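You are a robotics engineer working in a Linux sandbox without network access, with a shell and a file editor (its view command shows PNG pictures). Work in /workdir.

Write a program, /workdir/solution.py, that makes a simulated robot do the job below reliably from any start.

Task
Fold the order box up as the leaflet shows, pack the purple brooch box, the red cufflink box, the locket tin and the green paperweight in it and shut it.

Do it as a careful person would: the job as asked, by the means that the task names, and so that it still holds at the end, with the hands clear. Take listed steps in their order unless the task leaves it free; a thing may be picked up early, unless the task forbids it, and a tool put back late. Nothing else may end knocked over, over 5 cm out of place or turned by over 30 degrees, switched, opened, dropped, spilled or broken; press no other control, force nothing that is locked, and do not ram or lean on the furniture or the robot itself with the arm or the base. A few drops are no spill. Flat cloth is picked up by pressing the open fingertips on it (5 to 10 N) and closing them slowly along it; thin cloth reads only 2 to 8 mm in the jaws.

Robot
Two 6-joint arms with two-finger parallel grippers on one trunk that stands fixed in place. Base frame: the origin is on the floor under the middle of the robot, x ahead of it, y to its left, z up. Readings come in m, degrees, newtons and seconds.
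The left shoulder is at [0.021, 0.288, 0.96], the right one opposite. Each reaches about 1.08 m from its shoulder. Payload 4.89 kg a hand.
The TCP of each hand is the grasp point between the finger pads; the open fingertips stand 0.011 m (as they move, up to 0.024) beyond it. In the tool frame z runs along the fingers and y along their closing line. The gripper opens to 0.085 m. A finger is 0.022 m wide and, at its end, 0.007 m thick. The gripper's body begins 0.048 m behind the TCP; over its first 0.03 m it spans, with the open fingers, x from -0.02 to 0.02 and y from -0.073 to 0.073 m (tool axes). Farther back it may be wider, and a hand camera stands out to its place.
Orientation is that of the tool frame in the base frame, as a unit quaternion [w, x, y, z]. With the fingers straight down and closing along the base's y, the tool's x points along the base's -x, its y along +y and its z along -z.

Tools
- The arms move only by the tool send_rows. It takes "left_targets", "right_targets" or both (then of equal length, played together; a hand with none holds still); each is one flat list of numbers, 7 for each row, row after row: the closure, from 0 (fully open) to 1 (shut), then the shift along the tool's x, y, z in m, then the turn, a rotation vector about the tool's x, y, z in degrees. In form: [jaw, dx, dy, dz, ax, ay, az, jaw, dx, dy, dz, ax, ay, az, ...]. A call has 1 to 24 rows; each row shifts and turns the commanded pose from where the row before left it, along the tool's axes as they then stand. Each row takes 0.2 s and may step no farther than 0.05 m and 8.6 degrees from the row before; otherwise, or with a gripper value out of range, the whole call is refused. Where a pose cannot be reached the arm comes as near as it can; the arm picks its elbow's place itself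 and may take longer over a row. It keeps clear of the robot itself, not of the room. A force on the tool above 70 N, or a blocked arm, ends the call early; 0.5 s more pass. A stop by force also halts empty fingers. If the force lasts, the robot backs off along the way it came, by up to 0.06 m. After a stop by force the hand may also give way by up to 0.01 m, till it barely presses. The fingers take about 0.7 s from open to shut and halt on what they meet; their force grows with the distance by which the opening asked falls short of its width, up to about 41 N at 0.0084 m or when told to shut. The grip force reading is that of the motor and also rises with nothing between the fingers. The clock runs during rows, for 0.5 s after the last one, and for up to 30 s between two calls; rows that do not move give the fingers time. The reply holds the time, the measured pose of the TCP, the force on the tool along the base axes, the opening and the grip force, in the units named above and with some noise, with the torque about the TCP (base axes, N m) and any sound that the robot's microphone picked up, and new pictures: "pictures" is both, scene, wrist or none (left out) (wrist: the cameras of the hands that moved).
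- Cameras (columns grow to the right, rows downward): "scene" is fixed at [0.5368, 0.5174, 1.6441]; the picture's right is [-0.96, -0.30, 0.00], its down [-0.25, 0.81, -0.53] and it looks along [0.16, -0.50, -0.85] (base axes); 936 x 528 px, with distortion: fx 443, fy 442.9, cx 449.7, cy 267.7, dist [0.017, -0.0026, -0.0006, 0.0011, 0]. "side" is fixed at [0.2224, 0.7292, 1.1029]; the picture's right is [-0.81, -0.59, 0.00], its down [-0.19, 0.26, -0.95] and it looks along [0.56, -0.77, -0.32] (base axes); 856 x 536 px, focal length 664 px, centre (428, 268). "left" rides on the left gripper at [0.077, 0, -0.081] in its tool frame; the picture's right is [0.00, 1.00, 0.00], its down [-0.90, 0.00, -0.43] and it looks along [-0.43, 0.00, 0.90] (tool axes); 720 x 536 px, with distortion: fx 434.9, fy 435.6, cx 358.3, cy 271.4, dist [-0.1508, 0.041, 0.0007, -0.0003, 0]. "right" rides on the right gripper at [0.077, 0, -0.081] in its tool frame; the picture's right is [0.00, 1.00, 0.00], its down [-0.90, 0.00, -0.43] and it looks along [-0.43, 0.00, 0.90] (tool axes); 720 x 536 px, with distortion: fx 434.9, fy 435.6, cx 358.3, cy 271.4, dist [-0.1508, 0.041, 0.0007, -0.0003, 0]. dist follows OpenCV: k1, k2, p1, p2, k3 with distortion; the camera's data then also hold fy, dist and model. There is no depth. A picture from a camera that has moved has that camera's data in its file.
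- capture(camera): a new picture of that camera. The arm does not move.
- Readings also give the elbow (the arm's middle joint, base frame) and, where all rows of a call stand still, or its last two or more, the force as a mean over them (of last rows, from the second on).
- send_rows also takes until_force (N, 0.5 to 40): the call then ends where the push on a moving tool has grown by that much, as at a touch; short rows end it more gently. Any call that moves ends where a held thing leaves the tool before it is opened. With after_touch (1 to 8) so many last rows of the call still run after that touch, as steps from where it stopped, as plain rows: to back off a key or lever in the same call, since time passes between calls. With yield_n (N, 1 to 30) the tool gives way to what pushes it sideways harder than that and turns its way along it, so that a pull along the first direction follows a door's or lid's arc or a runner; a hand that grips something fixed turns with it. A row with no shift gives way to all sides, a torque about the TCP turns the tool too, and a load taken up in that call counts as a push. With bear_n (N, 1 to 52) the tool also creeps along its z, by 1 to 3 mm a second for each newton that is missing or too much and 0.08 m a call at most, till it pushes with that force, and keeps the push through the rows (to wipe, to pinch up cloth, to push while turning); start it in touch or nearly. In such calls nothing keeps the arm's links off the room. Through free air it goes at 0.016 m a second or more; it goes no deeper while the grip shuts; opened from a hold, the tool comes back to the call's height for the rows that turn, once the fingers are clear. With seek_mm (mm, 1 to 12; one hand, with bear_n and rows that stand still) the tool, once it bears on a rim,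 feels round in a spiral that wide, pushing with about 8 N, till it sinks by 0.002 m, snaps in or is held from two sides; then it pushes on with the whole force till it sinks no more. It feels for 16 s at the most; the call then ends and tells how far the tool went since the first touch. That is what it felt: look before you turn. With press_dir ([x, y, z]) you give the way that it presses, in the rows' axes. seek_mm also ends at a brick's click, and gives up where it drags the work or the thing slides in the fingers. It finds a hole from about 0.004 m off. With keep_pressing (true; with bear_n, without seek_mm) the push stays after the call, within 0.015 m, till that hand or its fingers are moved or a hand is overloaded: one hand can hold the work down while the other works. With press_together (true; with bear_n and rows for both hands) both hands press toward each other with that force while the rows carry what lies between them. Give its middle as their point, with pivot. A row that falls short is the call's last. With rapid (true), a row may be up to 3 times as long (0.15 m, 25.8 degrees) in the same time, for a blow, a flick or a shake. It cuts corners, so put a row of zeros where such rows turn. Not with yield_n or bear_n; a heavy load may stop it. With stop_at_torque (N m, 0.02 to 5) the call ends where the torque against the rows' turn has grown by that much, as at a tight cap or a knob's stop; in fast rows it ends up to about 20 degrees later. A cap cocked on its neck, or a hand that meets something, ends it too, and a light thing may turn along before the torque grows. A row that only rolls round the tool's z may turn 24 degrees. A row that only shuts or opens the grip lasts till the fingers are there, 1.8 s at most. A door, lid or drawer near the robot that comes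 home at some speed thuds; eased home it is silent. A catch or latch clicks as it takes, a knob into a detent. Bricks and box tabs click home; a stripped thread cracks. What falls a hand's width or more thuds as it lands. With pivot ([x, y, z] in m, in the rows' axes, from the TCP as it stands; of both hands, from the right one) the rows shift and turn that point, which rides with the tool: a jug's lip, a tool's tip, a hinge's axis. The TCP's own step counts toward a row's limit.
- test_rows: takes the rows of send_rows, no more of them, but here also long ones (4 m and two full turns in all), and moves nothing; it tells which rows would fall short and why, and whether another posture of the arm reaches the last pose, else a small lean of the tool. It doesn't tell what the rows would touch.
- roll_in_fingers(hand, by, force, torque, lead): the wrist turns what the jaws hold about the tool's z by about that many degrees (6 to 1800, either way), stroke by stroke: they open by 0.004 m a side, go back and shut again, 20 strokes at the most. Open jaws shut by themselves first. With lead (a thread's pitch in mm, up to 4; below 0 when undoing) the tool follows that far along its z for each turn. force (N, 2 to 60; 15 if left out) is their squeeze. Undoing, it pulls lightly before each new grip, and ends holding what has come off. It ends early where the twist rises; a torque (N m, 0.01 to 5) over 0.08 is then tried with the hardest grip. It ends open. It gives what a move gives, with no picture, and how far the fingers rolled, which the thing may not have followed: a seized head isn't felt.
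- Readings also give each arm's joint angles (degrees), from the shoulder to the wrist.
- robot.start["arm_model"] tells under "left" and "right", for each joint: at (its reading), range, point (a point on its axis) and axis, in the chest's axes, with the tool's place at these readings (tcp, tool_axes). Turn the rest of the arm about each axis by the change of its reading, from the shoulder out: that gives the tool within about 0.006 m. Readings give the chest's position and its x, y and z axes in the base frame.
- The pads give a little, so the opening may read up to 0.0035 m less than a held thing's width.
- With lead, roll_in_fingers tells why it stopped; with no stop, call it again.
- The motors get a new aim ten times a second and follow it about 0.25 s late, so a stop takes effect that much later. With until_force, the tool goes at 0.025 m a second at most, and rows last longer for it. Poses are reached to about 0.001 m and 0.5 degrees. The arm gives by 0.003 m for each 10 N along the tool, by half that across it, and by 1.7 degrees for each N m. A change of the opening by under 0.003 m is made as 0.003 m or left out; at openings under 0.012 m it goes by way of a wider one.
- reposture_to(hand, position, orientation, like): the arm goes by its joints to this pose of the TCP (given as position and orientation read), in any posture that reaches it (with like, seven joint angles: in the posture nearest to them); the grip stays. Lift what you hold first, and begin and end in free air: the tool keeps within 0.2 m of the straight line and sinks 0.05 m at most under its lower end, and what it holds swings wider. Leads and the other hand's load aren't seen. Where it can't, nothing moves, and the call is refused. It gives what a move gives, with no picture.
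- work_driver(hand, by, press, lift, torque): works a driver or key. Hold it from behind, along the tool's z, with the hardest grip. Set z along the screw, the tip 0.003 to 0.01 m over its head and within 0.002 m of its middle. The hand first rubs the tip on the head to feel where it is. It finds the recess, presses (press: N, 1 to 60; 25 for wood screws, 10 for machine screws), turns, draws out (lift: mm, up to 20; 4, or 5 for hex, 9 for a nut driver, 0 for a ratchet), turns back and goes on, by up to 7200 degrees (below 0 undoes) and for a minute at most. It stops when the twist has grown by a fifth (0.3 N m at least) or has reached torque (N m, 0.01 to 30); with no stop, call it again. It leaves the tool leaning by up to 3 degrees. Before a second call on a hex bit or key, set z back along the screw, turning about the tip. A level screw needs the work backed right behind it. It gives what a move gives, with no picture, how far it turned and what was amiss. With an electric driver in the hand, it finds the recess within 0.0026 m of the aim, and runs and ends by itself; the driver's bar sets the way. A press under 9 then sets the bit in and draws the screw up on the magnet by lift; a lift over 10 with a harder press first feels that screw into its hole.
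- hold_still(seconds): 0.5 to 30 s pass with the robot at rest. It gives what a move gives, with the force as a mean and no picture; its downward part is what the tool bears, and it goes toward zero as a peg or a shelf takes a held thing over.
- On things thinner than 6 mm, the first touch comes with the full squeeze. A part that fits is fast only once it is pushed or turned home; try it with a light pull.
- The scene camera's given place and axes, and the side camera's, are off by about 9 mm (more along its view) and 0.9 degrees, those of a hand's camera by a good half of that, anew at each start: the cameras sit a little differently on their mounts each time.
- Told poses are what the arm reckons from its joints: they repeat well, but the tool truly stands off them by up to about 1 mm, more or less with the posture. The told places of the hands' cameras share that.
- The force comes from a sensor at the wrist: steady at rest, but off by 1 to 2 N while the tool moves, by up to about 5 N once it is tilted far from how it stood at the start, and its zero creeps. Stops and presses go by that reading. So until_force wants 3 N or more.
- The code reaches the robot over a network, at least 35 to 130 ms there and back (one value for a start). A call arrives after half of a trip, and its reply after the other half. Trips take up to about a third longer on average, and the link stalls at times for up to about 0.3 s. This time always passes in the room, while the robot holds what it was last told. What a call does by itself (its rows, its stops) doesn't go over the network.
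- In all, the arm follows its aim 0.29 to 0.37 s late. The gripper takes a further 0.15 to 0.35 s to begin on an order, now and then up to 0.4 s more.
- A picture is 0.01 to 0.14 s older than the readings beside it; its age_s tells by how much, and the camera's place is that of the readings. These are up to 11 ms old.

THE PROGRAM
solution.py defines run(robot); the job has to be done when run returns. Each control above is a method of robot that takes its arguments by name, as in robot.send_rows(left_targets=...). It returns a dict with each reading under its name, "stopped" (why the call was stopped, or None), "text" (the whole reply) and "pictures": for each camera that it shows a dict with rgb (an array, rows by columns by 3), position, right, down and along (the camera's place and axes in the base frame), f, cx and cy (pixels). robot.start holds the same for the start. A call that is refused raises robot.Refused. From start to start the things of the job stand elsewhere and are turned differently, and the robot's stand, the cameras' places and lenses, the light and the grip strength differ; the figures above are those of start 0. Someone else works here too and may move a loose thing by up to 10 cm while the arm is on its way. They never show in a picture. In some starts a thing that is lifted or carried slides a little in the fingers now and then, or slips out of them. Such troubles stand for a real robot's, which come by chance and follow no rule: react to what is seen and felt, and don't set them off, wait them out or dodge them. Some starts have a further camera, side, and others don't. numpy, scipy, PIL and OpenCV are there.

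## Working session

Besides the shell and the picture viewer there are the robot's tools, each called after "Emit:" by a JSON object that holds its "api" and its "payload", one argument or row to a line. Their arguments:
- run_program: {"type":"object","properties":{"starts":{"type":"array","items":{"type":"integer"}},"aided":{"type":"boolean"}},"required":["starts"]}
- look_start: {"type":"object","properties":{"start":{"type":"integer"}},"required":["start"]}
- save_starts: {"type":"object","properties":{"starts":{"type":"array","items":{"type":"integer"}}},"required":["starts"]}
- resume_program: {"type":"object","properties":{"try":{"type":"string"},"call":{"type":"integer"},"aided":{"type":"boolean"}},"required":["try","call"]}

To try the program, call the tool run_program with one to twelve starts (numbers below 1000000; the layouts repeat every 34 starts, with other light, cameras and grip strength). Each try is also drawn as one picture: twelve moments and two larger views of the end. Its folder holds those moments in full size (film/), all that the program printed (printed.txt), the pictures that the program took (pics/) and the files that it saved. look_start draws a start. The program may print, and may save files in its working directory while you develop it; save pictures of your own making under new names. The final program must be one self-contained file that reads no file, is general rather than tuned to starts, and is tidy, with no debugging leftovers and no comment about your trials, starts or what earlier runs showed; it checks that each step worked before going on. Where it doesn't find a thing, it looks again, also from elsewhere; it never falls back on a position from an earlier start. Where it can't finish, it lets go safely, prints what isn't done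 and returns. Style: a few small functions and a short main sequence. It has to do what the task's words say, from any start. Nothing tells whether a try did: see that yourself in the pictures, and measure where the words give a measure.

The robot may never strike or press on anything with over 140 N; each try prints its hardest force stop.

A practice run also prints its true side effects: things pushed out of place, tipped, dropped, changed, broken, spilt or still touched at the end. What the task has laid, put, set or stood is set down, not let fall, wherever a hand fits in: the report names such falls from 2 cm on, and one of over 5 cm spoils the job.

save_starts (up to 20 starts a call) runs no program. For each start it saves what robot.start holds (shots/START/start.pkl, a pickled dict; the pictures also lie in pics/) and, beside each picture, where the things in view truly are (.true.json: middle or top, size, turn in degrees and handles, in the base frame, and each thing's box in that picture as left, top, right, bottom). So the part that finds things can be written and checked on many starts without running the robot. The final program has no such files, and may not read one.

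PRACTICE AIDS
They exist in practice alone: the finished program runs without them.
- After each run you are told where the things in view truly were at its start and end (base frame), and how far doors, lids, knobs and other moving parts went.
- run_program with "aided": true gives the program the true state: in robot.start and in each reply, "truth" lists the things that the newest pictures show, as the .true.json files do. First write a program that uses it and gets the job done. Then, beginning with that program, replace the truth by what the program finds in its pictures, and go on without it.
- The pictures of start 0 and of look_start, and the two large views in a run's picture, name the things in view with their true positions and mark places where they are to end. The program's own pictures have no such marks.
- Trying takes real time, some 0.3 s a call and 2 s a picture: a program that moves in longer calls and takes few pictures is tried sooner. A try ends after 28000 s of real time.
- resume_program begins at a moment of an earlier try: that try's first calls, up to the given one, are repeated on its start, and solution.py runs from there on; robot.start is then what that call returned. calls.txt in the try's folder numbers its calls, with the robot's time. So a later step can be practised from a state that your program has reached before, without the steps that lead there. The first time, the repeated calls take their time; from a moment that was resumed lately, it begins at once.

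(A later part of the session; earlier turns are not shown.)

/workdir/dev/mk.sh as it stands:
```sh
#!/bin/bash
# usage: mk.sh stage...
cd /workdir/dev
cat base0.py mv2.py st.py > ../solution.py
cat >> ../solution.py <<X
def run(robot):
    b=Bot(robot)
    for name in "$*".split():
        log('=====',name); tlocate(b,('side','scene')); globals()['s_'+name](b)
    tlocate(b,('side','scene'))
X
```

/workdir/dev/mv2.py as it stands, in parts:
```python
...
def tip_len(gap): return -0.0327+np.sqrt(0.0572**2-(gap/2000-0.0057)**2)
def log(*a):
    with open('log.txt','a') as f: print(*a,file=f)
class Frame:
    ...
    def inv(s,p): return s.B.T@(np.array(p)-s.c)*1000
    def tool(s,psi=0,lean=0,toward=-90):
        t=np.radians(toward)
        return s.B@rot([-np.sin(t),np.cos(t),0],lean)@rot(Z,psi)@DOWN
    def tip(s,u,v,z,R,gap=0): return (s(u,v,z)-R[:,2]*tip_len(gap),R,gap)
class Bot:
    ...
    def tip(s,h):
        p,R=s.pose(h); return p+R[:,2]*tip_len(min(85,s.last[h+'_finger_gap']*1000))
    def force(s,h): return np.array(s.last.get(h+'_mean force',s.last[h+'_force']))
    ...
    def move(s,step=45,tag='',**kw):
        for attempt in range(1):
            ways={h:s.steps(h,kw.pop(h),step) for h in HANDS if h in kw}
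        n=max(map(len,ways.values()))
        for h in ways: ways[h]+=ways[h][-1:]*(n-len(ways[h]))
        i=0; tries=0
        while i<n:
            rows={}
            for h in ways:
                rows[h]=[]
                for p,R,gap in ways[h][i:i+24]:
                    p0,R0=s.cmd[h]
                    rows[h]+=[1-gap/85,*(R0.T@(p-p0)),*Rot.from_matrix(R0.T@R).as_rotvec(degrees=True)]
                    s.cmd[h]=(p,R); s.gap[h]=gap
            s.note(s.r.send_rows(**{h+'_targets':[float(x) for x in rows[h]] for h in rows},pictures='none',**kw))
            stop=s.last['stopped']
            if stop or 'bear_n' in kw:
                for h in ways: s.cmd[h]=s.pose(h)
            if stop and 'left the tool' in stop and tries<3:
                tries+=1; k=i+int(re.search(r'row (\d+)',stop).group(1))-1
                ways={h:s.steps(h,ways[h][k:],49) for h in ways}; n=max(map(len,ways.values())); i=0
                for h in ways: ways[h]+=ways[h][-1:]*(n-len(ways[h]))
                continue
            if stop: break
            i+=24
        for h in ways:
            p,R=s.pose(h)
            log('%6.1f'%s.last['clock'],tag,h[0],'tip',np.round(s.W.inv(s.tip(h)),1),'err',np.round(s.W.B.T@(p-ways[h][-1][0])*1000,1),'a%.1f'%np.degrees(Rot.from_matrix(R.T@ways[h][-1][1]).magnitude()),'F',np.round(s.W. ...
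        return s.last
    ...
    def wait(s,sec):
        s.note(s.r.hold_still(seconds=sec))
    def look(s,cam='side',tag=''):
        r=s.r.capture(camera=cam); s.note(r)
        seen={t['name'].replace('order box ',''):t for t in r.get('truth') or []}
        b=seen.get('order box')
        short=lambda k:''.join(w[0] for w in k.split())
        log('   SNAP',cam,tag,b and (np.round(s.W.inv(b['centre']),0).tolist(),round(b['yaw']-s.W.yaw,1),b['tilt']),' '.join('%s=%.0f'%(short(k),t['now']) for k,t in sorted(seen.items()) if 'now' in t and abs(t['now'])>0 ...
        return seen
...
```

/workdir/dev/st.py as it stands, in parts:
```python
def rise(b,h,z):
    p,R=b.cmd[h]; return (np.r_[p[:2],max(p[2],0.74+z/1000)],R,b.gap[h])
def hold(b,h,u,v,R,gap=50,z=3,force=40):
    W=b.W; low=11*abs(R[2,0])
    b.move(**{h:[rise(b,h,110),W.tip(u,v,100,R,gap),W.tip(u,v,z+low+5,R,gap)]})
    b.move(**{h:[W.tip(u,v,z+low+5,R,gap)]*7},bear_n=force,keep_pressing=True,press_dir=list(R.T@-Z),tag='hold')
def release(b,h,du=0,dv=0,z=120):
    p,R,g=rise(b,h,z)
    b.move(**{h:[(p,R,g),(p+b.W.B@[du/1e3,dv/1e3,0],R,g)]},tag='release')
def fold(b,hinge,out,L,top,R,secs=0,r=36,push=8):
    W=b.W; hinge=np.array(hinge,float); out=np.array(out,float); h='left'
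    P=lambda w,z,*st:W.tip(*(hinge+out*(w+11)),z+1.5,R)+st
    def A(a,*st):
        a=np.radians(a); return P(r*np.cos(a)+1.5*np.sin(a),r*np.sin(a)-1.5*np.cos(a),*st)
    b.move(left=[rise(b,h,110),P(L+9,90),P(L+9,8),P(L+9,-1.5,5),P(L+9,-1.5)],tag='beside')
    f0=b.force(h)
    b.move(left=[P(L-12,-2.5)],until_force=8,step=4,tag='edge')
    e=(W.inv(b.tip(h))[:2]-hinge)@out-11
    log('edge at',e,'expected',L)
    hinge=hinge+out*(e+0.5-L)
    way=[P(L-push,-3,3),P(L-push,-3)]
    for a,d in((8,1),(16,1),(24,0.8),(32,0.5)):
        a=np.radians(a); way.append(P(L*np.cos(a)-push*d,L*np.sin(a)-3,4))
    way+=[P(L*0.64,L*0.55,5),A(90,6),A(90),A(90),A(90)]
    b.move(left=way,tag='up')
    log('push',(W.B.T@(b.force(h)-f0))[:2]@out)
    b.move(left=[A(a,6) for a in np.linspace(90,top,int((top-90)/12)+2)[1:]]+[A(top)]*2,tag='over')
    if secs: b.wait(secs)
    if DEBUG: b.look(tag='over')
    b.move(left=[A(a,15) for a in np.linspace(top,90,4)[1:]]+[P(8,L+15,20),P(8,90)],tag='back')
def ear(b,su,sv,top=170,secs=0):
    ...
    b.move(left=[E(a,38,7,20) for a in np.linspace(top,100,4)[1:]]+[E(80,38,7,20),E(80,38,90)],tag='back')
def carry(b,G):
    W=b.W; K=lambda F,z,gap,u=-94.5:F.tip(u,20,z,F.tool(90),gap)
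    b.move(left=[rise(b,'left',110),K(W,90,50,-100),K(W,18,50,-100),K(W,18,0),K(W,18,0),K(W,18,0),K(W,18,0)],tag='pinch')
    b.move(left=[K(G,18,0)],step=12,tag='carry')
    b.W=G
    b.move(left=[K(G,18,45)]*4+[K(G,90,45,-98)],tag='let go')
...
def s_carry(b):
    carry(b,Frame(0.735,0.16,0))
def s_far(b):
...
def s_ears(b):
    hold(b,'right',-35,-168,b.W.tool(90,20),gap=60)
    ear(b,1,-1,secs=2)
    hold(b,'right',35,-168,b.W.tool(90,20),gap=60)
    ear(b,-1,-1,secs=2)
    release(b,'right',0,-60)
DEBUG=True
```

```bash
cd /workdir/dev; python3 - <<'E'
s=open('mv2.py').read()
s=s.replace("stop=s.last['stopped']\n","stop=s.last['stopped'] or ('out of reach' in s.last['text'] and 'OUT OF REACH')\n")
s=s.replace("            if stop: break\n","            if stop and 'until_force' not in kw: log('!!!!',s.last['text'][-400:]); raise RuntimeError(stop)\n            if stop: break\n")
s=s.replace("def log(*a):","np.set_printoptions(suppress=True)\ndef log(*a):")
s=s.replace("round(b['yaw']-s.W.yaw,1)","float(round(b['yaw']-s.W.yaw,1))")
open('mv2.py','w').write(s)
s=open('st.py').read()
a=s.index('def hold'); b=s.index('def release')
s=s[:a]+'''def hold(b,h,u,v,R,gap=50,z=3,depth=20):
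    W=b.W; low=11*abs(R[2,0])
    b.move(**{h:[rise(b,h,110),W.tip(u,v,100,R,gap),W.tip(u,v,z+low+6,R,gap),W.tip(u,v,z+low-depth,R,gap)+(6,)]},tag='hold')
'''+s[b:]
s+='''
def s_t1(b):
    W=b.W; R=W.tool(0); L=49.5
    hold(b,'right',0,-20,b.W.tool(90,25))
    P=lambda w,z,*st:W.tip(-94.5-(w+11),0,z+1.5,R)+st
    b.move(left=[rise(b,'left',110),P(L+9,90),P(L+9,8),P(L+9,-1.5,5),P(L+9,-1.5)],tag='beside')
    for d in (2,5,8): b.move(left=[P(L-d,-2.5,3)]*3,tag='push%d'%d)
    b.look('left')
    for a in (4,8,12,16,20,25,30,40,50):
        r=np.radians(a); b.move(left=[P(L*np.cos(r)-8,L*np.sin(r)-3,4)]*3,tag='a%d'%a); b.look('left')
'''
open('st.py','w').write(s)
E
./mk.sh t1
```

```text
(no output)
```

Emit:
{"api": "run_program", "payload": {
  "starts": [0],
  "aided": true
}}

```text
start 0: the program ran to its end; ended at 28 s after 28 calls; force stops 0; side effects: order box is still touched; order box left side is still touched; picture: runs/013_start0/film.png
truly, at the start (base frame, m): order box middle [0.765, 0.091, 0.741], turned 8.0 degrees; purple brooch box middle [0.797, -0.194, 0.762], turned -19.0 degrees; order box inside top [0.765, 0.092, 0.743], turned 8.0 degrees; red cufflink box middle [0.844, -0.312, 0.762], turned -29.0 degrees; locket tin middle [0.88, -0.229, 0.761], turned -23.0 degrees; green paperweight middle [0.762, -0.276, 0.762], turned -23.0 degrees; order box left back ear middle [0.631, 0.183, 0.741], turned to 0.0 degrees (shut 90.0, open 0.0); order box left side middle [0.647, 0.074, 0.741], turned to 0.0 degrees (shut 90.0, open 0.0); order box left lid wing middle [0.625, 0.293, 0.741], turned to 0.0 degrees (shut 90.0, open 0.0); order box back wall middle [0.749, 0.201, 0.741], turned to -0.0 degrees (shut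 90.0, open 0.0); order box left front ear middle [0.663, -0.038, 0.741], turned to -0.0 degrees (shut 90.0, open 0.0); order box lid middle [0.734, 0.306, 0.741], turned to 0.0 degrees (shut 90.0, open 0.0); order box front wall middle [0.781, -0.019, 0.741], turned to -0.0 degrees (shut 90.0, open 0.0); order box wall top middle [0.785, -0.047, 0.741], turned to -0.0 degrees (shut 90.0, open 0.0); order box inner wall middle [0.789, -0.074, 0.741], turned to -0.0 degrees (shut 90.0, open 0.0); order box right back ear middle [0.867, 0.217, 0.741], turned to 0.0 degrees (shut 90.0, open 0.0)
truly, at the end (base frame, m): order box middle [0.769, 0.091, 0.741], turned 8.0 degrees; purple brooch box middle [0.797, -0.194, 0.762], turned -19.0 degrees; order box inside top [0.769, 0.093, 0.743], turned 8.0 degrees; red cufflink box middle [0.844, -0.312, 0.762], turned -29.0 degrees; locket tin middle [0.88, -0.229, 0.761], turned -23.0 degrees; green paperweight middle [0.762, -0.276, 0.762], turned -23.0 degrees; order box left side middle [0.66, 0.075, 0.761], turned to 51.6 degrees (shut 90.0, open 0.0); order box front wall middle [0.785, -0.019, 0.742], turned to 0.0 degrees (shut 90.0, open 0.0); order box wall top middle [0.789, -0.047, 0.742], turned to -0.0 degrees (shut 90.0, open 0.0); order box left back ear middle [0.645, 0.185, 0.761], turned to 0.0 degrees (shut 90.0, open 0.0); order box left front ear middle [0.676, -0.036, 0.761], turned to 0.0 degrees (shut 90.0, open 0.0); order box right side middle [0.887, 0.108, 0.741], turned to 0.0 degrees (shut 90.0, open 0.0); order box inner wall middle [0.792, -0.074, 0.742], turned to -0.0 degrees (shut 90.0, open 0.0); order box back wall middle [0.753, 0.201, 0.741], turned to 0.1 degrees (shut 90.0, open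 0.0); order box right front ear middle [0.903, -0.004, 0.742], turned to 0.0 degrees (shut 90.0, open 0.0); order box right back ear middle [0.871, 0.217, 0.741], turned to 0.0 degrees (shut 90.0, open 0.0)
truly, parts that move: order box left back ear turns from 90 (shut) to 0 (open) degrees: 0 at the start, 0 to 0 on the way, 0 at the end; order box left side turns from 90 (shut) to 0 (open) degrees: 0 at the start, 0 to 51.6 on the way, 51.6 at the end; order box left lid wing turns from 90 (shut) to 0 (open) degrees: 0 at the start, 0 to 0 on the way, 0 at the end; order box back wall turns from 90 (shut) to 0 (open) degrees: -0 at the start, -0 to 0.1 on the way, 0.1 at the end; order box left front ear turns from 90 (shut) to 0 (open) degrees: -0 at the start, -0 to -0 on the way, 0 at the end; order box lid turns from 90 (shut) to 0 (open) degrees: 0 at the start, 0 to 0 on the way, 0 at the end; order box front wall turns from 90 (shut) to 0 (open) degrees: -0 at the start, -0 to -0 on the way, 0 at the end; order box wall top turns from 90 (shut) to 0 (open) degrees: -0 at the start, -0 to -0 on the way, -0 at the end
```

```bash
/workdir/dev/lg
```

```text
013_start0
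===== t1
 SNAP side ([765.0, 91.0, 1.0], 8.0, 0) 
 SNAP scene ([765.0, 91.0, 1.0], 8.0, 0) 
 LOC 0.7648 0.0909 8.2 7
 5.0 hold r tip [0.5 -19.4 7.2] err [0.6 0.7 19.] a0.7 F [-5.1 0.3 32.7] g52.8 
 8.7 beside l tip [-164.1 -0.1 0.3] err [-0.1 -0.1 0.3] a0.1 F [0.4 -0.1 0.4] g0.0 
 10.6 push2 l tip [-154. 0.1 -1.] err [-0.9 0. -0.] a0.2 F [-2.5 -1. 0.5] g0.0 
 12.0 push5 l tip [-153.6 -0.1 -0.9] err [-3.4 -0.2 0.1] a0.7 F [-10. 1.1 1.6] g0.0 
 13.4 push8 l tip [-151.8 0. -1.2] err [-4.4 -0.1 -0.2] a0.8 F [-12.5 1. 1.8] g0.0 
 SNAP left ([3.0, -0.0, 1.0], -0.2, 0) 
 14.8 a4 l tip [-151.3 -0.1 0.6] err [-4.1 -0.2 -1.4] a0.8 F [-11.1 1.1 -0.8] g0.0 
 SNAP left ([3.0, -0.0, 1.0], -0.2, 0) ls=2
 16.3 a8 l tip [-151.1 -0.1 3.8] err [-4.2 -0.2 -1.6] a0.8 F [-10.7 1.1 -1.3] g0.0 
 SNAP left ([3.0, -0.0, 1.0], -0.2, 0) ls=6
 17.7 a12 l tip [-150.4 -0.2 6.7] err [-4.1 -0.3 -2.1] a0.8 F [-10.8 0.7 -1.6] g0.0 
 SNAP left ([3.0, -0.0, 1.0], -0.2, 0) ls=9
 19.2 a16 l tip [-149.5 0.2 10.2] err [-4. 0.1 -2.] a0.9 F [-10.7 0.2 -2.4] g0.0 
 SNAP left ([3.0, -0.0, 1.0], -0.2, 0) ls=13
 20.7 a20 l tip [-148.7 0.1 13.4] err [-4.4 0.1 -2.] a0.8 F [-10.4 0.3 -2.4] g0.0 
 SNAP left ([4.0, -1.0, 1.0], -0.2, 0) ls=17
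 22.3 a25 l tip [-147.3 -0. 17.5] err [-4.6 -0.1 -1.9] a0.8 F [-11.5 0.8 -1.3] g0.0 
 SNAP left ([4.0, -1.0, 1.0], -0.2, 0) ls=22
 24.0 a30 l tip [-145.2 -0.3 21.8] err [-4.5 -0.3 -1.5] a0.8 F [-12.3 0.7 0.3] g0.0 
 SNAP left ([4.0, -1.0, 1.0], -0.2, 0) ls=28
 25.8 a40 l tip [-139.5 -0.2 30.6] err [-3.8 -0.3 0.3] a0.6 F [-10.4 0.9 2.3] g0.0 
 SNAP left ([4.0, -1.0, 1.0], -0.2, 0) ls=40
 27.7 a50 l tip [-132.5 -0.4 37.6] err [-3. -0.4 1.2] a0.5 F [-8.9 -0. 3.5] g0.0 
 SNAP left ([4.0, -1.0, 1.0], -0.2, 0) ls=52
 SNAP side ([4.0, -1.0, 1.0], -0.2, 0) ls=52
 SNAP scene ([4.0, -1.0, 1.0], -0.2, 0) ls=52
 LOC 0.7690 0.0911 8.0 7
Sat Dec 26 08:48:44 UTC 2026
```

```bash
cd /workdir/dev; python3 - <<'E'
s=open('st.py').read()
a=s.index('def hold'); b=s.index('def release')
s=s[:a]+'''def hold(b,h,u,v,R,gap=50,z=3,depth=21,bias=(0,0)):
    W=b.W; low=11*abs(R[2,0]); du,dv=np.array(bias)*3-(1.5,0)
    b.move(**{h:[rise(b,h,110),W.tip(u,v,100,R,gap),W.tip(u,v,z+low+6,R,gap),W.tip(u,v,z+low,R,gap),W.tip(u+du,v+dv,z+low-depth,R,gap)+(6,)]},tag='hold')
'''+s[b:]
a=s.index('def fold'); b=s.index('def ear')
s=s[:a]+'''def fold(b,hinge,out,L,top,R,secs=0,r=36,grip=15):
    W=b.W; hinge=np.array(hinge,float); out=np.array(out,float); h='left'
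    P=lambda w,z,*st:W.tip(*(hinge+out*(w+11)),z+1.5,R)+st
    def A(a,*st):
        a=np.radians(a); return P(r*np.cos(a)+1.5*np.sin(a),r*np.sin(a)-1.5*np.cos(a),*st)
    b.move(left=[rise(b,h,110),P(L+9,90),P(L+9,8),P(L+9,-1.5,5),P(L+9,-1.5)],tag='beside')
    f0=b.force(h); push=lambda:(W.B.T@(b.force(h)-f0))[:2]@out
    w=L-6
    for k in range(4):
        b.move(left=[P(w,-2.5,4)]*3,tag='edge')
        if push()>grip-2: break
        w-=np.clip((grip-push())/2,2,5)
    e=(W.inv(b.tip(h))[:2]-hinge)@out-11; d=e-w
    log('edge at',e,'expected',L,'d',d,'N',push())
    hinge=hinge+out*(e-L)
    way=[P(L*np.cos(a)-d,L*np.sin(a)-3,4) for a in np.radians([8,16,24,32,40])]
    b.move(left=way+[A(70,6),A(90,6),A(90),A(90),A(90)],tag='up')
    log('push',push())
    b.move(left=[A(a,6) for a in np.linspace(90,top,int((top-90)/12)+2)[1:]]+[A(top)]*2,tag='over')
    if secs: b.wait(secs)
    if DEBUG: b.look(tag='over')
    b.move(left=[A(a,15) for a in np.linspace(top,90,4)[1:]]+[P(8,L+15,20),P(8,90)],tag='back')
    return out*(e-L)
def shifted(b,d): b.W=Frame(*b.W(*d,0)[:2],b.W.yaw)
'''+s[b:]
s=s.replace("""    hold(b,'right',0,-20,b.W.tool(90,25))
    fold(b,(-94.5,0),(-1,0),49.5,133,b.W.tool(0),secs=8)""","""    hold(b,'right',0,-20,b.W.tool(90,25),bias=(-1,0))
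    shifted(b,fold(b,(-94.5,0),(-1,0),49.5,133,b.W.tool(0),secs=8))""")
s=s.replace("""    hold(b,'right',0,-20,b.W.tool(90,25))
    fold(b,(94.5,0),(1,0),49.5,133,b.W.tool(0),secs=8)""","""    hold(b,'right',0,-20,b.W.tool(90,25),bias=(1,0))
    shifted(b,fold(b,(94.5,0),(1,0),49.5,133,b.W.tool(0),secs=8))""")
open('st.py','w').write(s)
E
./mk.sh near carry far ears
```

```text
(no output)
```

Emit:
{"api": "run_program", "payload": {
  "starts": [0],
  "aided": true
}}

```text
start 0: the program ran to its end; ended at 138 s after 63 calls; force stops 0; side effects: none; picture: runs/014_start0/film.png
truly, at the start (base frame, m): order box middle [0.765, 0.091, 0.741], turned 8.0 degrees; purple brooch box middle [0.797, -0.194, 0.762], turned -19.0 degrees; order box inside top [0.765, 0.092, 0.743], turned 8.0 degrees; red cufflink box middle [0.844, -0.312, 0.762], turned -29.0 degrees; locket tin middle [0.88, -0.229, 0.761], turned -23.0 degrees; green paperweight middle [0.762, -0.276, 0.762], turned -23.0 degrees; order box left back ear middle [0.631, 0.183, 0.741], turned to 0.0 degrees (shut 90.0, open 0.0); order box left side middle [0.647, 0.074, 0.741], turned to 0.0 degrees (shut 90.0, open 0.0); order box left lid wing middle [0.625, 0.293, 0.741], turned to 0.0 degrees (shut 90.0, open 0.0); order box back wall middle [0.749, 0.201, 0.741], turned to -0.0 degrees (shut 90.0, open 0.0); order box left front ear middle [0.663, -0.038, 0.741], turned to -0.0 degrees (shut 90.0, open 0.0); order box lid middle [0.734, 0.306, 0.741], turned to 0.0 degrees (shut 90.0, open 0.0); order box front wall middle [0.781, -0.019, 0.741], turned to -0.0 degrees (shut 90.0, open 0.0); order box wall top middle [0.785, -0.047, 0.741], turned to -0.0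 degrees (shut 90.0, open 0.0); order box inner wall middle [0.789, -0.074, 0.741], turned to -0.0 degrees (shut 90.0, open 0.0); order box right back ear middle [0.867, 0.217, 0.741], turned to 0.0 degrees (shut 90.0, open 0.0)
truly, at the end (base frame, m): order box middle [0.752, 0.161, 0.742], turned -5.0 degrees; purple brooch box middle [0.797, -0.194, 0.762], turned -19.0 degrees; order box inside top [0.752, 0.162, 0.743], turned -5.0 degrees; red cufflink box middle [0.844, -0.312, 0.762], turned -29.0 degrees; locket tin middle [0.88, -0.229, 0.761], turned -23.0 degrees; green paperweight middle [0.762, -0.276, 0.762], turned -23.0 degrees; order box left front ear middle [0.669, 0.087, 0.775], turned to 96.2 degrees (shut 90.0, open 0.0); order box front wall middle [0.743, 0.05, 0.742], turned to 0.0 degrees (shut 90.0, open 0.0); order box wall top middle [0.74, 0.022, 0.742], turned to -0.2 degrees (shut 90.0, open 0.0); order box inner wall middle [0.738, -0.005, 0.741], turned to 0.2 degrees (shut 90.0, open 0.0); order box left side middle [0.649, 0.169, 0.765], turned to 68.9 degrees (shut 90.0, open 0.0); order box right front ear middle [0.861, 0.038, 0.742], turned to 1.2 degrees (shut 90.0, open 0.0); order box left back ear middle [0.681, 0.246, 0.774], turned to 99.2 degrees (shut 90.0, open 0.0); brown project board middle [0.821, -0.253, 0.746], turned -23.0 degrees; order box right side middle [0.871, 0.151, 0.742], turned to 0.1 degrees (shut 90.0, open 0.0); order box back wall middle [0.762, 0.271, 0.742], turned to -0.0 degrees (shut 90.0, open 0.0)
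truly, parts that move: order box left back ear turns from 90 (shut) to 0 (open) degrees: 0 at the start, 0 to 172 on the way, 99.2 at the end; order box left side turns from 90 (shut) to 0 (open) degrees: 0 at the start, 0 to 130.9 on the way, 68.9 at the end; order box left lid wing turns from 90 (shut) to 0 (open) degrees: 0 at the start, 0 to 0.2 on the way, 0.2 at the end; order box back wall turns from 90 (shut) to 0 (open) degrees: -0 at the start, -0 to 0.2 on the way, -0 at the end; order box left front ear turns from 90 (shut) to 0 (open) degrees: -0 at the start, -0 to 172 on the way, 96.2 at the end; order box lid turns from 90 (shut) to 0 (open) degrees: 0 at the start, 0 to 0 on the way, 0 at the end; order box front wall turns from 90 (shut) to 0 (open) degrees: -0 at the start, -0.1 to 0.6 on the way, 0 at the end; order box wall top turns from 90 (shut) to 0 (open) degrees: -0 at the start, -0.3 to -0 on the way, -0.2 at the end
```

```bash
/workdir/dev/lg
```

```text
014_start0
===== near
 SNAP side ([765.0, 91.0, 1.0], 8.0, 0) 
 SNAP scene ([765.0, 91.0, 1.0], 8.0, 0) 
 LOC 0.7648 0.0909 8.2 7
 5.0 hold r tip [-1.3 -19.8 7.1] err [2.9 0.4 19.9] a0.8 F [-0.8 0. 34.2] g52.8 
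 8.7 beside l tip [-164.2 -0.4 0.3] err [-0.2 -0.4 0.3] a0.1 F [0.2 0.1 0.6] g0.0 
 10.6 edge l tip [-154. -0.1 -0.9] err [-4.7 -0.2 0.1] a0.9 F [-13.6 1.4 3.] g0.0 
edge at 48.54438195261952 expected 49.5 d 5.044381952619517 N 13.821030389105408
 15.4 up l tip [-107.4 0.2 37.4] err [-1.3 0.1 -0.1] a0.3 F [-3.5 0.6 0.8] g0.0 
push 3.7597751824220764
 18.2 over l tip [-81.7 -0.3 29.2] err [-0.5 -0.3 0.3] a0.2 F [-3.8 -0.6 1.5] g0.0 
 SNAP side over ([1.0, -0.0, 1.0], -0.2, 0) ls=131
 28.8 back l tip [-112.7 -0.1 91.6] err [-0.2 -0.1 0.1] a0.0 F [0.1 -0.1 -0.4] g0.0 
 31.6 release r tip [-6.1 -119.7 101.1] err [-0.7 0.4 0.2] a0.2 F [0.8 0.7 -0.9] g50.4 
===== carry
 SNAP side ([-1.0, -1.0, 1.0], -0.2, 0) ls=77
 SNAP scene ([-1.0, -1.0, 1.0], -0.2, 0) ls=77
 LOC 0.7650 0.0904 8.1 7
 36.3 pinch l tip [-94. 19.8 17.9] err [0.5 -0.3 -0.] a0.2 F [0.3 -0.3 0.6] g2.8 
 38.7 carry l tip [-110.2 105.9 18.3] err [0.4 -0.3 0.4] a0.4 F [0.1 -0.7 -0.1] g2.8 
 40.6 let go l tip [-97.5 20.1 89.9] err [0.5 0.1 -0.1] a0.2 F [0.3 -0.1 0.] g44.8 
===== far
 SNAP side ([1.0, 0.0, 1.0], 0.0, 0) ls=77
 SNAP scene ([1.0, 0.0, 1.0], 0.0, 0) ls=77
 LOC 0.7362 0.1602 -0.0 7
 44.0 hold r tip [1.5 -19.9 7.] err [0.1 0.3 19.8] a0.5 F [-4.6 -4. 34.4] g53.2 
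 48.1 beside l tip [164.1 0.1 -0.1] err [0.2 0. -0.1] a0.4 F [0. -0.3 0.3] g0.0 
 50.1 edge l tip [154.2 0.2 1.1] err [4.8 0.1 2.1] a0.8 F [13.6 -1.1 -0.1] g0.0 
edge at 48.66340525925747 expected 49.5 d 5.163405259257473 N 13.57031765987945
 54.9 up l tip [106. -0.3 37.8] err [-0. -0.4 0.3] a0.4 F [0.5 -0.2 -0.4] g0.0 
push 0.4599805332671467
 57.6 over l tip [80.5 -0.1 29.4] err [-0.6 -0.2 0.5] a0.4 F [0.4 -0.3 0.] g0.0 
 SNAP side over ([-0.0, 1.0, 1.0], 0.0, 0) ls=77
 68.3 back l tip [111.9 -0.1 91.5] err [-0.6 -0.2 -0.] a0.4 F [0. -0.3 0.] g0.0 
 SNAP side ([2.0, 1.0, 1.0], 0.0, 0) ls=77
 70.4 ear l tip [134.7 121.7 7.6] err [-0.3 -0.4 0.6] a0.2 F [0.1 -0.3 0.3] g0.0 
 77.7 swept l tip [74.3 48. 6.7] err [-0.2 -0.1 -0.3] a0.2 F [0.1 -0.2 -0.] g0.0 
 SNAP side swept ([2.0, 1.0, 1.0], 0.0, 0) ls=77
 82.3 back l tip [58.1 99.5 89.7] err [-0.7 -0.5 -0.3] a0.2 F [0.3 -0.3 -0.1] g0.0 
 84.7 ear l tip [-135.2 121.6 7.8] err [-0.2 -0.5 0.8] a0.2 F [0.5 -0.2 0.2] g0.0 
 92.0 swept l tip [-72.3 48.7 9.8] err [2.1 0.4 2.8] a0.5 F [6.7 4.5 3.2] g0.0 
 SNAP side swept ([10.0, -4.0, 1.0], -2.0, 0) lbe=172 ls=46
 96.7 back l tip [-59.6 99. 89.5] err [-0.7 -1. -0.5] a0.2 F [0.3 -0.4 0.] g0.0 
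 99.0 release r tip [2.4 -20.1 100.7] err [0. 0. -0.2] a0.2 F [1.7 -0.2 -1.] g50.4 
===== ears
 SNAP side ([9.0, -3.0, 2.0], -2.0, 0) lbe=99 ls=62
 SNAP scene ([9.0, -3.0, 2.0], -2.0, 0) lbe=99 ls=62
 LOC 0.7439 0.1571 -2.0 8
 102.4 hold r tip [-34.1 -168. 6.] err [2.4 0.3 19.2] a0.2 F [-2.3 -1.4 38.4] g64.4 
 105.2 ear l tip [135. -122.2 7.] err [0.1 -0.3 -0.] a0.2 F [0.3 -0.2 0.3] g0.0 
 112.5 swept l tip [74.3 -48.4 6.3] err [-0.2 -0.3 -0.7] a0.1 F [0.1 -0.3 0.1] g0.0 
 SNAP side swept ([0.0, -0.0, 2.0], 0.0, 0) lbe=99 ls=62
 117.1 back l tip [58.5 -100.7 90.1] err [-0.4 -0.8 0.1] a0.2 F [0.2 -0.2 -0.1] g0.0 
 121.0 hold r tip [35.5 -168.3 6.] err [2.2 -0. 19.3] a0.5 F [-3.6 -2.9 38.] g64.0 
 123.3 ear l tip [-135.6 -122.6 7.] err [-0.6 -0.6 -0.] a0.1 F [0.3 -0.1 0.2] g0.0 
 130.7 swept l tip [-74.1 -48.6 7.1] err [0.4 -0.5 0.1] a0.2 F [1.8 -1.3 0.6] g0.0 
 SNAP side swept ([9.0, 5.0, 2.0], -3.0, 0) lbe=99 lfe=172 ls=71 rfe=1
 135.3 back l tip [-59.2 -100.2 89.6] err [-0.4 -0.3 -0.4] a0.2 F [-0.1 -0.7 -0.1] g0.0 
 137.9 release r tip [33.8 -228.4 102.7] err [0.2 -0.4 0.5] a0.2 F [1.5 0.7 -0.8] g60.4 
 SNAP side ([8.0, 4.0, 2.0], -3.0, 0) lbe=99 lfe=96 ls=69 rfe=1
 SNAP scene ([8.0, 4.0, 2.0], -3.0, 0) lbe=99 lfe=96 ls=69 rfe=1
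 LOC 0.7520 0.1607 -4.7 7
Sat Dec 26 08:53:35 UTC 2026
```

```bash
cd /workdir/dev; python3 - <<'E'
s=open('st.py').read()
s=s.replace("b.move(left=[P(w,-2.5,4)]*3,tag='edge')","b.move(left=[P(w,-1.5-sink,4)]*3,tag='edge')")
s=s.replace("    w=L-6\n","    w=L-6; sink=3+max(0,1.5*(W.B[:2,:2]@out)[0])\n")
s=s.replace("L*np.sin(a)-3,4)","L*np.sin(a)-1.5-sink,4)")
s+='''
def s_t2(b):
    hold(b,'right',0,-20,b.W.tool(90,25),bias=(1,0))
    shifted(b,fold(b,(94.5,0),(1,0),49.5,133,b.W.tool(0),secs=8))
    b.look()
    W=b.W; R=W.tool(0); su,sv=-1,1
    def E(a,r=42,z=7,*st):
        a=np.radians(a); e=np.array([-np.sin(a),np.cos(a)]); n=np.array([np.cos(a),np.sin(a)])
        p=np.array([94.5,83.2])+e*r+n*(1.5+11*abs(n[0])+7*abs(n[1]))
        return W.tip(su*p[0],sv*p[1],z,R)+st
    b.move(left=[rise(b,'left',110),W.tip(su*135,sv*122,90,R),W.tip(su*135,sv*122,7,R)],tag='ear')
    for a in (0,13,26,39,52,70,90,110,130,150,160):
        b.move(left=[E(a,38,7,8)]*3,tag='a%d'%a)
        if a in(13,39,70,110,160): b.look()
'''
open('st.py','w').write(s)
E
./mk.sh t2; grep -n " 4[01]\.[0-9] s" ../runs/014_start0/calls.txt
```

```text
17:17 40.6 s send_rows
18:18 40.7 s capture
19:19 40.8 s capture
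```

Emit:
{"api": "resume_program", "payload": {
  "try": "014_start0",
  "call": 17,
  "aided": true
}}

```text
start 0: the program ran to its end; ended at 89 s after 30 calls; force stops 0; side effects: order box is still touched; order box left back ear is still touched; picture: runs/015_start0/film.png
truly, at the start (base frame, m): order box middle [0.765, 0.091, 0.741], turned 8.0 degrees; purple brooch box middle [0.797, -0.194, 0.762], turned -19.0 degrees; order box inside top [0.765, 0.092, 0.743], turned 8.0 degrees; red cufflink box middle [0.844, -0.312, 0.762], turned -29.0 degrees; locket tin middle [0.88, -0.229, 0.761], turned -23.0 degrees; green paperweight middle [0.762, -0.276, 0.762], turned -23.0 degrees; order box left back ear middle [0.631, 0.183, 0.741], turned to 0.0 degrees (shut 90.0, open 0.0); order box left side middle [0.647, 0.074, 0.741], turned to 0.0 degrees (shut 90.0, open 0.0); order box left lid wing middle [0.625, 0.293, 0.741], turned to 0.0 degrees (shut 90.0, open 0.0); order box back wall middle [0.749, 0.201, 0.741], turned to -0.0 degrees (shut 90.0, open 0.0); order box left front ear middle [0.663, -0.038, 0.741], turned to -0.0 degrees (shut 90.0, open 0.0); order box lid middle [0.734, 0.306, 0.741], turned to 0.0 degrees (shut 90.0, open 0.0); order box front wall middle [0.781, -0.019, 0.741], turned to -0.0 degrees (shut 90.0, open 0.0); order box wall top middle [0.785, -0.047, 0.741], turned to -0.0 degrees (shut 90.0, open 0.0); order box inner wall middle [0.789, -0.074, 0.741], turned to -0.0 degrees (shut 90.0, open 0.0); order box right back ear middle [0.867, 0.217, 0.741], turned to 0.0 degrees (shut 90.0, open 0.0)
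truly, at the end (base frame, m): order box middle [0.746, 0.155, 0.741], turned -2.0 degrees; purple brooch box middle [0.797, -0.194, 0.762], turned -19.0 degrees; order box inside top [0.746, 0.157, 0.743], turned -2.0 degrees; red cufflink box middle [0.844, -0.312, 0.762], turned -29.0 degrees; locket tin middle [0.88, -0.229, 0.761], turned -23.0 degrees; green paperweight middle [0.762, -0.276, 0.762], turned -23.0 degrees; order box left back ear middle [0.65, 0.214, 0.766], turned to 172.0 degrees (shut 90.0, open 0.0); order box left side middle [0.645, 0.158, 0.765], turned to 74.5 degrees (shut 90.0, open 0.0); order box front wall middle [0.742, 0.044, 0.742], turned to 0.5 degrees (shut 90.0, open 0.0); order box back wall middle [0.749, 0.267, 0.741], turned to 0.1 degrees (shut 90.0, open 0.0); order box wall top middle [0.742, 0.016, 0.742], turned to 0.0 degrees (shut 90.0, open 0.0); order box right side middle [0.865, 0.152, 0.743], turned to 3.0 degrees (shut 90.0, open 0.0); order box left front ear middle [0.641, 0.046, 0.765], turned to 0.0 degrees (shut 90.0, open 0.0); order box inner wall middle [0.741, -0.011, 0.742], turned to 0.0 degrees (shut 90.0, open 0.0); order box right front ear middle [0.861, 0.04, 0.743], turned to 0.1 degrees (shut 90.0, open 0.0); order box left lid wing middle [0.643, 0.379, 0.742], turned to 0.1 degrees (shut 90.0, open 0.0)
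truly, parts that move: order box left back ear turns from 90 (shut) to 0 (open) degrees: 0 at the start, 0 to 172 on the way, 172 at the end; order box left side turns from 90 (shut) to 0 (open) degrees: 0 at the start, 0 to 130.9 on the way, 74.5 at the end; order box left lid wing turns from 90 (shut) to 0 (open) degrees: 0 at the start, 0 to 0.1 on the way, 0.1 at the end; order box back wall turns from 90 (shut) to 0 (open) degrees: -0 at the start, -0.5 to 0.2 on the way, 0.1 at the end; order box left front ear turns from 90 (shut) to 0 (open) degrees: -0 at the start, -0 to -0 on the way, 0 at the end; order box lid turns from 90 (shut) to 0 (open) degrees: 0 at the start, -0.1 to 0.4 on the way, -0.1 at the end; order box front wall turns from 90 (shut) to 0 (open) degrees: -0 at the start, -0 to 0.5 on the way, 0.5 at the end; order box wall top turns from 90 (shut) to 0 (open) degrees: -0 at the start, -0 to -0 on the way, 0 at the end
```

```bash
/workdir/dev/lg
```

```text
015_start0
===== t2
 SNAP side ([736.0, 160.0, 1.0], 0.0, 0) ls=77
 SNAP scene ([736.0, 160.0, 1.0], 0.0, 0) ls=77
 LOC 0.7362 0.1602 -0.0 7
 44.0 hold r tip [1.8 -19.1 7.1] err [0.4 1. 19.8] a0.6 F [-5.6 -3.5 34.3] g53.2 
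 48.2 beside l tip [163.9 -0.6 0.1] err [-0.1 -0.7 0.1] a0.3 F [0.4 0. 0.3] g0.0 
 50.1 edge l tip [154.4 -0.8 -0.5] err [4.8 -0.8 4.] a1.3 F [16.3 -0.9 2.2] g0.0 
edge at 48.85754540047077 expected 49.5 d 5.357545400470769 N 15.890356348658809
 54.9 up l tip [106.4 -1. 37.9] err [-0. -1. 0.4] a0.5 F [0.5 -0.3 -0.3] g0.0 
push 0.060108814632001774
 57.7 over l tip [81.3 -1.1 29.6] err [-0.2 -1.1 0.7] a0.5 F [0.7 -0.1 0.3] g0.0 
 SNAP side over ([-0.0, 1.0, 1.0], 0.0, 0) ls=77 rs=3
 68.3 back l tip [112.2 -0.7 91.6] err [-0.7 -0.7 0.1] a0.5 F [0.1 -0.2 0.1] g0.0 
 SNAP side ([0.0, 1.0, 1.0], 0.0, 0) ls=77 rs=3
 71.2 ear l tip [-135.6 122. 7.3] err [-0.6 0. 0.3] a0.4 F [0.4 -0.1 0.3] g0.0 
 73.2 a0 l tip [-107.5 120.8 7.9] err [-0.6 -0.4 0.9] a0.5 F [-0.8 -0.1 0.9] g0.0 
 74.5 a13 l tip [-99.2 123.4 7.6] err [0.1 0.1 0.6] a0.5 F [-0.8 -0.4 0.6] g0.0 
 SNAP side ([1.0, 1.0, 1.0], 0.0, 0) lbe=12 ls=93 rs=3
 76.2 a26 l tip [-91.3 123.2 7.2] err [-0.5 -0.5 0.2] a0.5 F [-1.2 -0.8 0.8] g0.0 
 77.8 a39 l tip [-84.9 123.1 7.1] err [-3.1 1.3 0.1] a0.4 F [-9.9 5.1 3.5] g0.0 
 SNAP side ([2.0, -0.0, 2.0], 0.0, 0) lbe=28 ls=95 rs=3
 79.4 a52 l tip [-76.3 120.6 7.9] err [-3.2 3. 0.9] a0.4 F [-10.5 10.4 4.3] g0.0 
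 81.0 a70 l tip [-64.2 109. 8.6] err [-1.4 1.7 1.6] a0.4 F [-8. 9.2 4.7] g0.0 
 SNAP side ([8.0, -3.0, 1.0], -2.0, 0) lbe=64 ls=92 rs=3
 82.8 a90 l tip [-58.4 96.7 8.9] err [-2. 5.1 1.9] a0.5 F [-10.1 19.1 6.1] g0.0 
 84.4 a110 l tip [-54.2 81. 8.4] err [0.5 -0.3 1.4] a0.3 F [0.2 3.5 3.2] g0.0 
 SNAP side ([10.0, -5.0, 1.0], -2.0, 0) lbe=128 ls=93 rs=3
 86.1 a130 l tip [-56.7 68.8 7.1] err [-0.2 -0.7 0.1] a0.3 F [1. 0.4 1.5] g0.0 
 87.6 a150 l tip [-63.3 57. 7.3] err [-0.3 -0.6 0.3] a0.3 F [1.1 0.6 -0.1] g0.0 
 89.0 a160 l tip [-67.7 52. 7.6] err [0.4 -0.4 0.6] a0.4 F [1.4 0.1 0.3] g0.0 
 SNAP side ([10.0, -5.0, 1.0], -2.0, 0) lbe=172 ls=74 rs=3
 SNAP side ([10.0, -5.0, 1.0], -2.0, 0) lbe=172 ls=74 rs=3
 SNAP scene ([10.0, -5.0, 1.0], -2.0, 0) lbe=172 ls=74 rs=3
 LOC 0.7456 0.1554 -1.6 7
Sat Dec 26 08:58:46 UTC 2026
```

```bash
cd /workdir/dev; python3 - <<'E'
s=open('st.py').read()
s=s.replace("depth=21,bias","depth=25,bias").replace("np.array(bias)*3-(1.5,0)","np.array(bias)*4.5-(2,0)")
s=s.replace("grip=15","grip=24").replace("w=L-6; sink=3+max(0,1.5*","w=L-8; sink=3+max(0,2.5*")
s=s.replace("way=[P(L*np.cos(a)-d,L*np.sin(a)-1.5-sink,4) for a in np.radians([8,16,24,32,40])]","way=[P(L*np.cos(a)-d*k,L*np.sin(a)-1.5-sink,3) for a,k in zip(np.radians([8,16,24,32,42]),(1,1,1,0.9,0.6))]")
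a=s.index('def ear'); b=s.index('def carry')
s=s[:a]+'''def ear(b,su,sv,top=166,secs=0):
    W=b.W
    R=lambda a:W.tool(0,8*np.clip((120-a)/60,0,1),90-90*su)
    def E(a,z=12,out=0):
        t=np.radians(a); e=np.array([-np.sin(t),np.cos(t)]); n=np.array([np.cos(t),np.sin(t)])
        p=np.array([97+out,83.2])+e*38+n*(1.5+11*abs(n[0])+7*abs(n[1]))
        return W.tip(su*p[0],sv*p[1],z,R(a))
    b.move(left=[rise(b,'left',110),E(0,85,16),E(0,12,12)],tag='ear')
    if DEBUG>1:
        for a in (20,40,60,80,100,120): b.move(left=[E(a)+(8,)]*3,tag='a%d'%a)
    b.move(left=[E(a)+(8,) for a in np.linspace(0 if DEBUG<2 else 125,top,14 if DEBUG<2 else 4)]+[E(top)]*2,tag='swept')
    if secs: b.wait(secs)
    if DEBUG: b.look(tag='swept')
    b.move(left=[E(top,12,-10),E(top,90,-20)+(20,)],tag='back')
'''+s[b:]
s=s.replace("ear(b,1,-1,secs=2)","ear(b,1,-1,152)").replace("ear(b,-1,-1,secs=2)","ear(b,-1,-1,152)")
s=s.replace("Frame(0.735,0.16,0)","Frame(0.735,0.18,0)").replace("DEBUG=True","DEBUG=2")
open('st.py','w').write(s)
E
./mk.sh near carry far ears
```

```text
(no output)
```

Emit:
{"api": "run_program", "payload": {
  "starts": [0],
  "aided": true
}}

```text
start 0: the program ran to its end; ended at 160 s after 85 calls; force stops 0; side effects: none; picture: runs/016_start0/film.png
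truly, at the start (base frame, m): order box middle [0.765, 0.091, 0.741], turned 8.0 degrees; purple brooch box middle [0.797, -0.194, 0.762], turned -19.0 degrees; order box inside top [0.765, 0.092, 0.743], turned 8.0 degrees; red cufflink box middle [0.844, -0.312, 0.762], turned -29.0 degrees; locket tin middle [0.88, -0.229, 0.761], turned -23.0 degrees; green paperweight middle [0.762, -0.276, 0.762], turned -23.0 degrees; order box left back ear middle [0.631, 0.183, 0.741], turned to 0.0 degrees (shut 90.0, open 0.0); order box left side middle [0.647, 0.074, 0.741], turned to 0.0 degrees (shut 90.0, open 0.0); order box left lid wing middle [0.625, 0.293, 0.741], turned to 0.0 degrees (shut 90.0, open 0.0); order box back wall middle [0.749, 0.201, 0.741], turned to -0.0 degrees (shut 90.0, open 0.0); order box left front ear middle [0.663, -0.038, 0.741], turned to -0.0 degrees (shut 90.0, open 0.0); order box lid middle [0.734, 0.306, 0.741], turned to 0.0 degrees (shut 90.0, open 0.0); order box front wall middle [0.781, -0.019, 0.741], turned to -0.0 degrees (shut 90.0, open 0.0); order box wall top middle [0.785, -0.047, 0.741], turned to -0.0 degrees (shut 90.0, open 0.0); order box inner wall middle [0.789, -0.074, 0.741], turned to -0.0 degrees (shut 90.0, open 0.0); order box right back ear middle [0.867, 0.217, 0.741], turned to 0.0 degrees (shut 90.0, open 0.0)
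truly, at the end (base frame, m): order box middle [0.738, 0.18, 0.742], turned 0.0 degrees; purple brooch box middle [0.797, -0.194, 0.762], turned -19.0 degrees; order box inside top [0.738, 0.182, 0.743], turned 0.0 degrees; red cufflink box middle [0.844, -0.312, 0.762], turned -29.0 degrees; locket tin middle [0.88, -0.229, 0.761], turned -23.0 degrees; green paperweight middle [0.762, -0.276, 0.762], turned -23.0 degrees; order box left front ear middle [0.662, 0.091, 0.774], turned to 78.2 degrees (shut 90.0, open 0.0); order box left side middle [0.635, 0.181, 0.765], turned to 70.9 degrees (shut 90.0, open 0.0); order box front wall middle [0.737, 0.069, 0.742], turned to -0.2 degrees (shut 90.0, open 0.0); order box inner wall middle [0.737, 0.014, 0.742], turned to 0.3 degrees (shut 90.0, open 0.0); order box wall top middle [0.737, 0.041, 0.742], turned to -0.1 degrees (shut 90.0, open 0.0); order box right front ear middle [0.813, 0.091, 0.774], turned to 78.3 degrees (shut 90.0, open 0.0); order box left back ear middle [0.662, 0.262, 0.774], turned to 94.2 degrees (shut 90.0, open 0.0); order box right side middle [0.84, 0.18, 0.765], turned to 71.4 degrees (shut 90.0, open 0.0); order box right back ear middle [0.814, 0.262, 0.773], turned to 92.1 degrees (shut 90.0, open 0.0); order box back wall middle [0.738, 0.291, 0.742], turned to 0.1 degrees (shut 90.0, open 0.0)
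truly, parts that move: order box left back ear turns from 90 (shut) to 0 (open) degrees: 0 at the start, 0 to 165.7 on the way, 94.2 at the end; order box left side turns from 90 (shut) to 0 (open) degrees: 0 at the start, 0 to 129.6 on the way, 70.9 at the end; order box left lid wing turns from 90 (shut) to 0 (open) degrees: 0 at the start, 0 to 0 on the way, 0 at the end; order box back wall turns from 90 (shut) to 0 (open) degrees: -0 at the start, -0 to 0.1 on the way, 0.1 at the end; order box left front ear turns from 90 (shut) to 0 (open) degrees: -0 at the start, -0 to 149.9 on the way, 78.2 at the end; order box lid turns from 90 (shut) to 0 (open) degrees: 0 at the start, -0.1 to 0 on the way, -0.1 at the end; order box front wall turns from 90 (shut) to 0 (open) degrees: -0 at the start, -0.4 to 0.1 on the way, -0.2 at the end; order box wall top turns from 90 (shut) to 0 (open) degrees: -0 at the start, -0.1 to -0 on the way, -0.1 at the end
```

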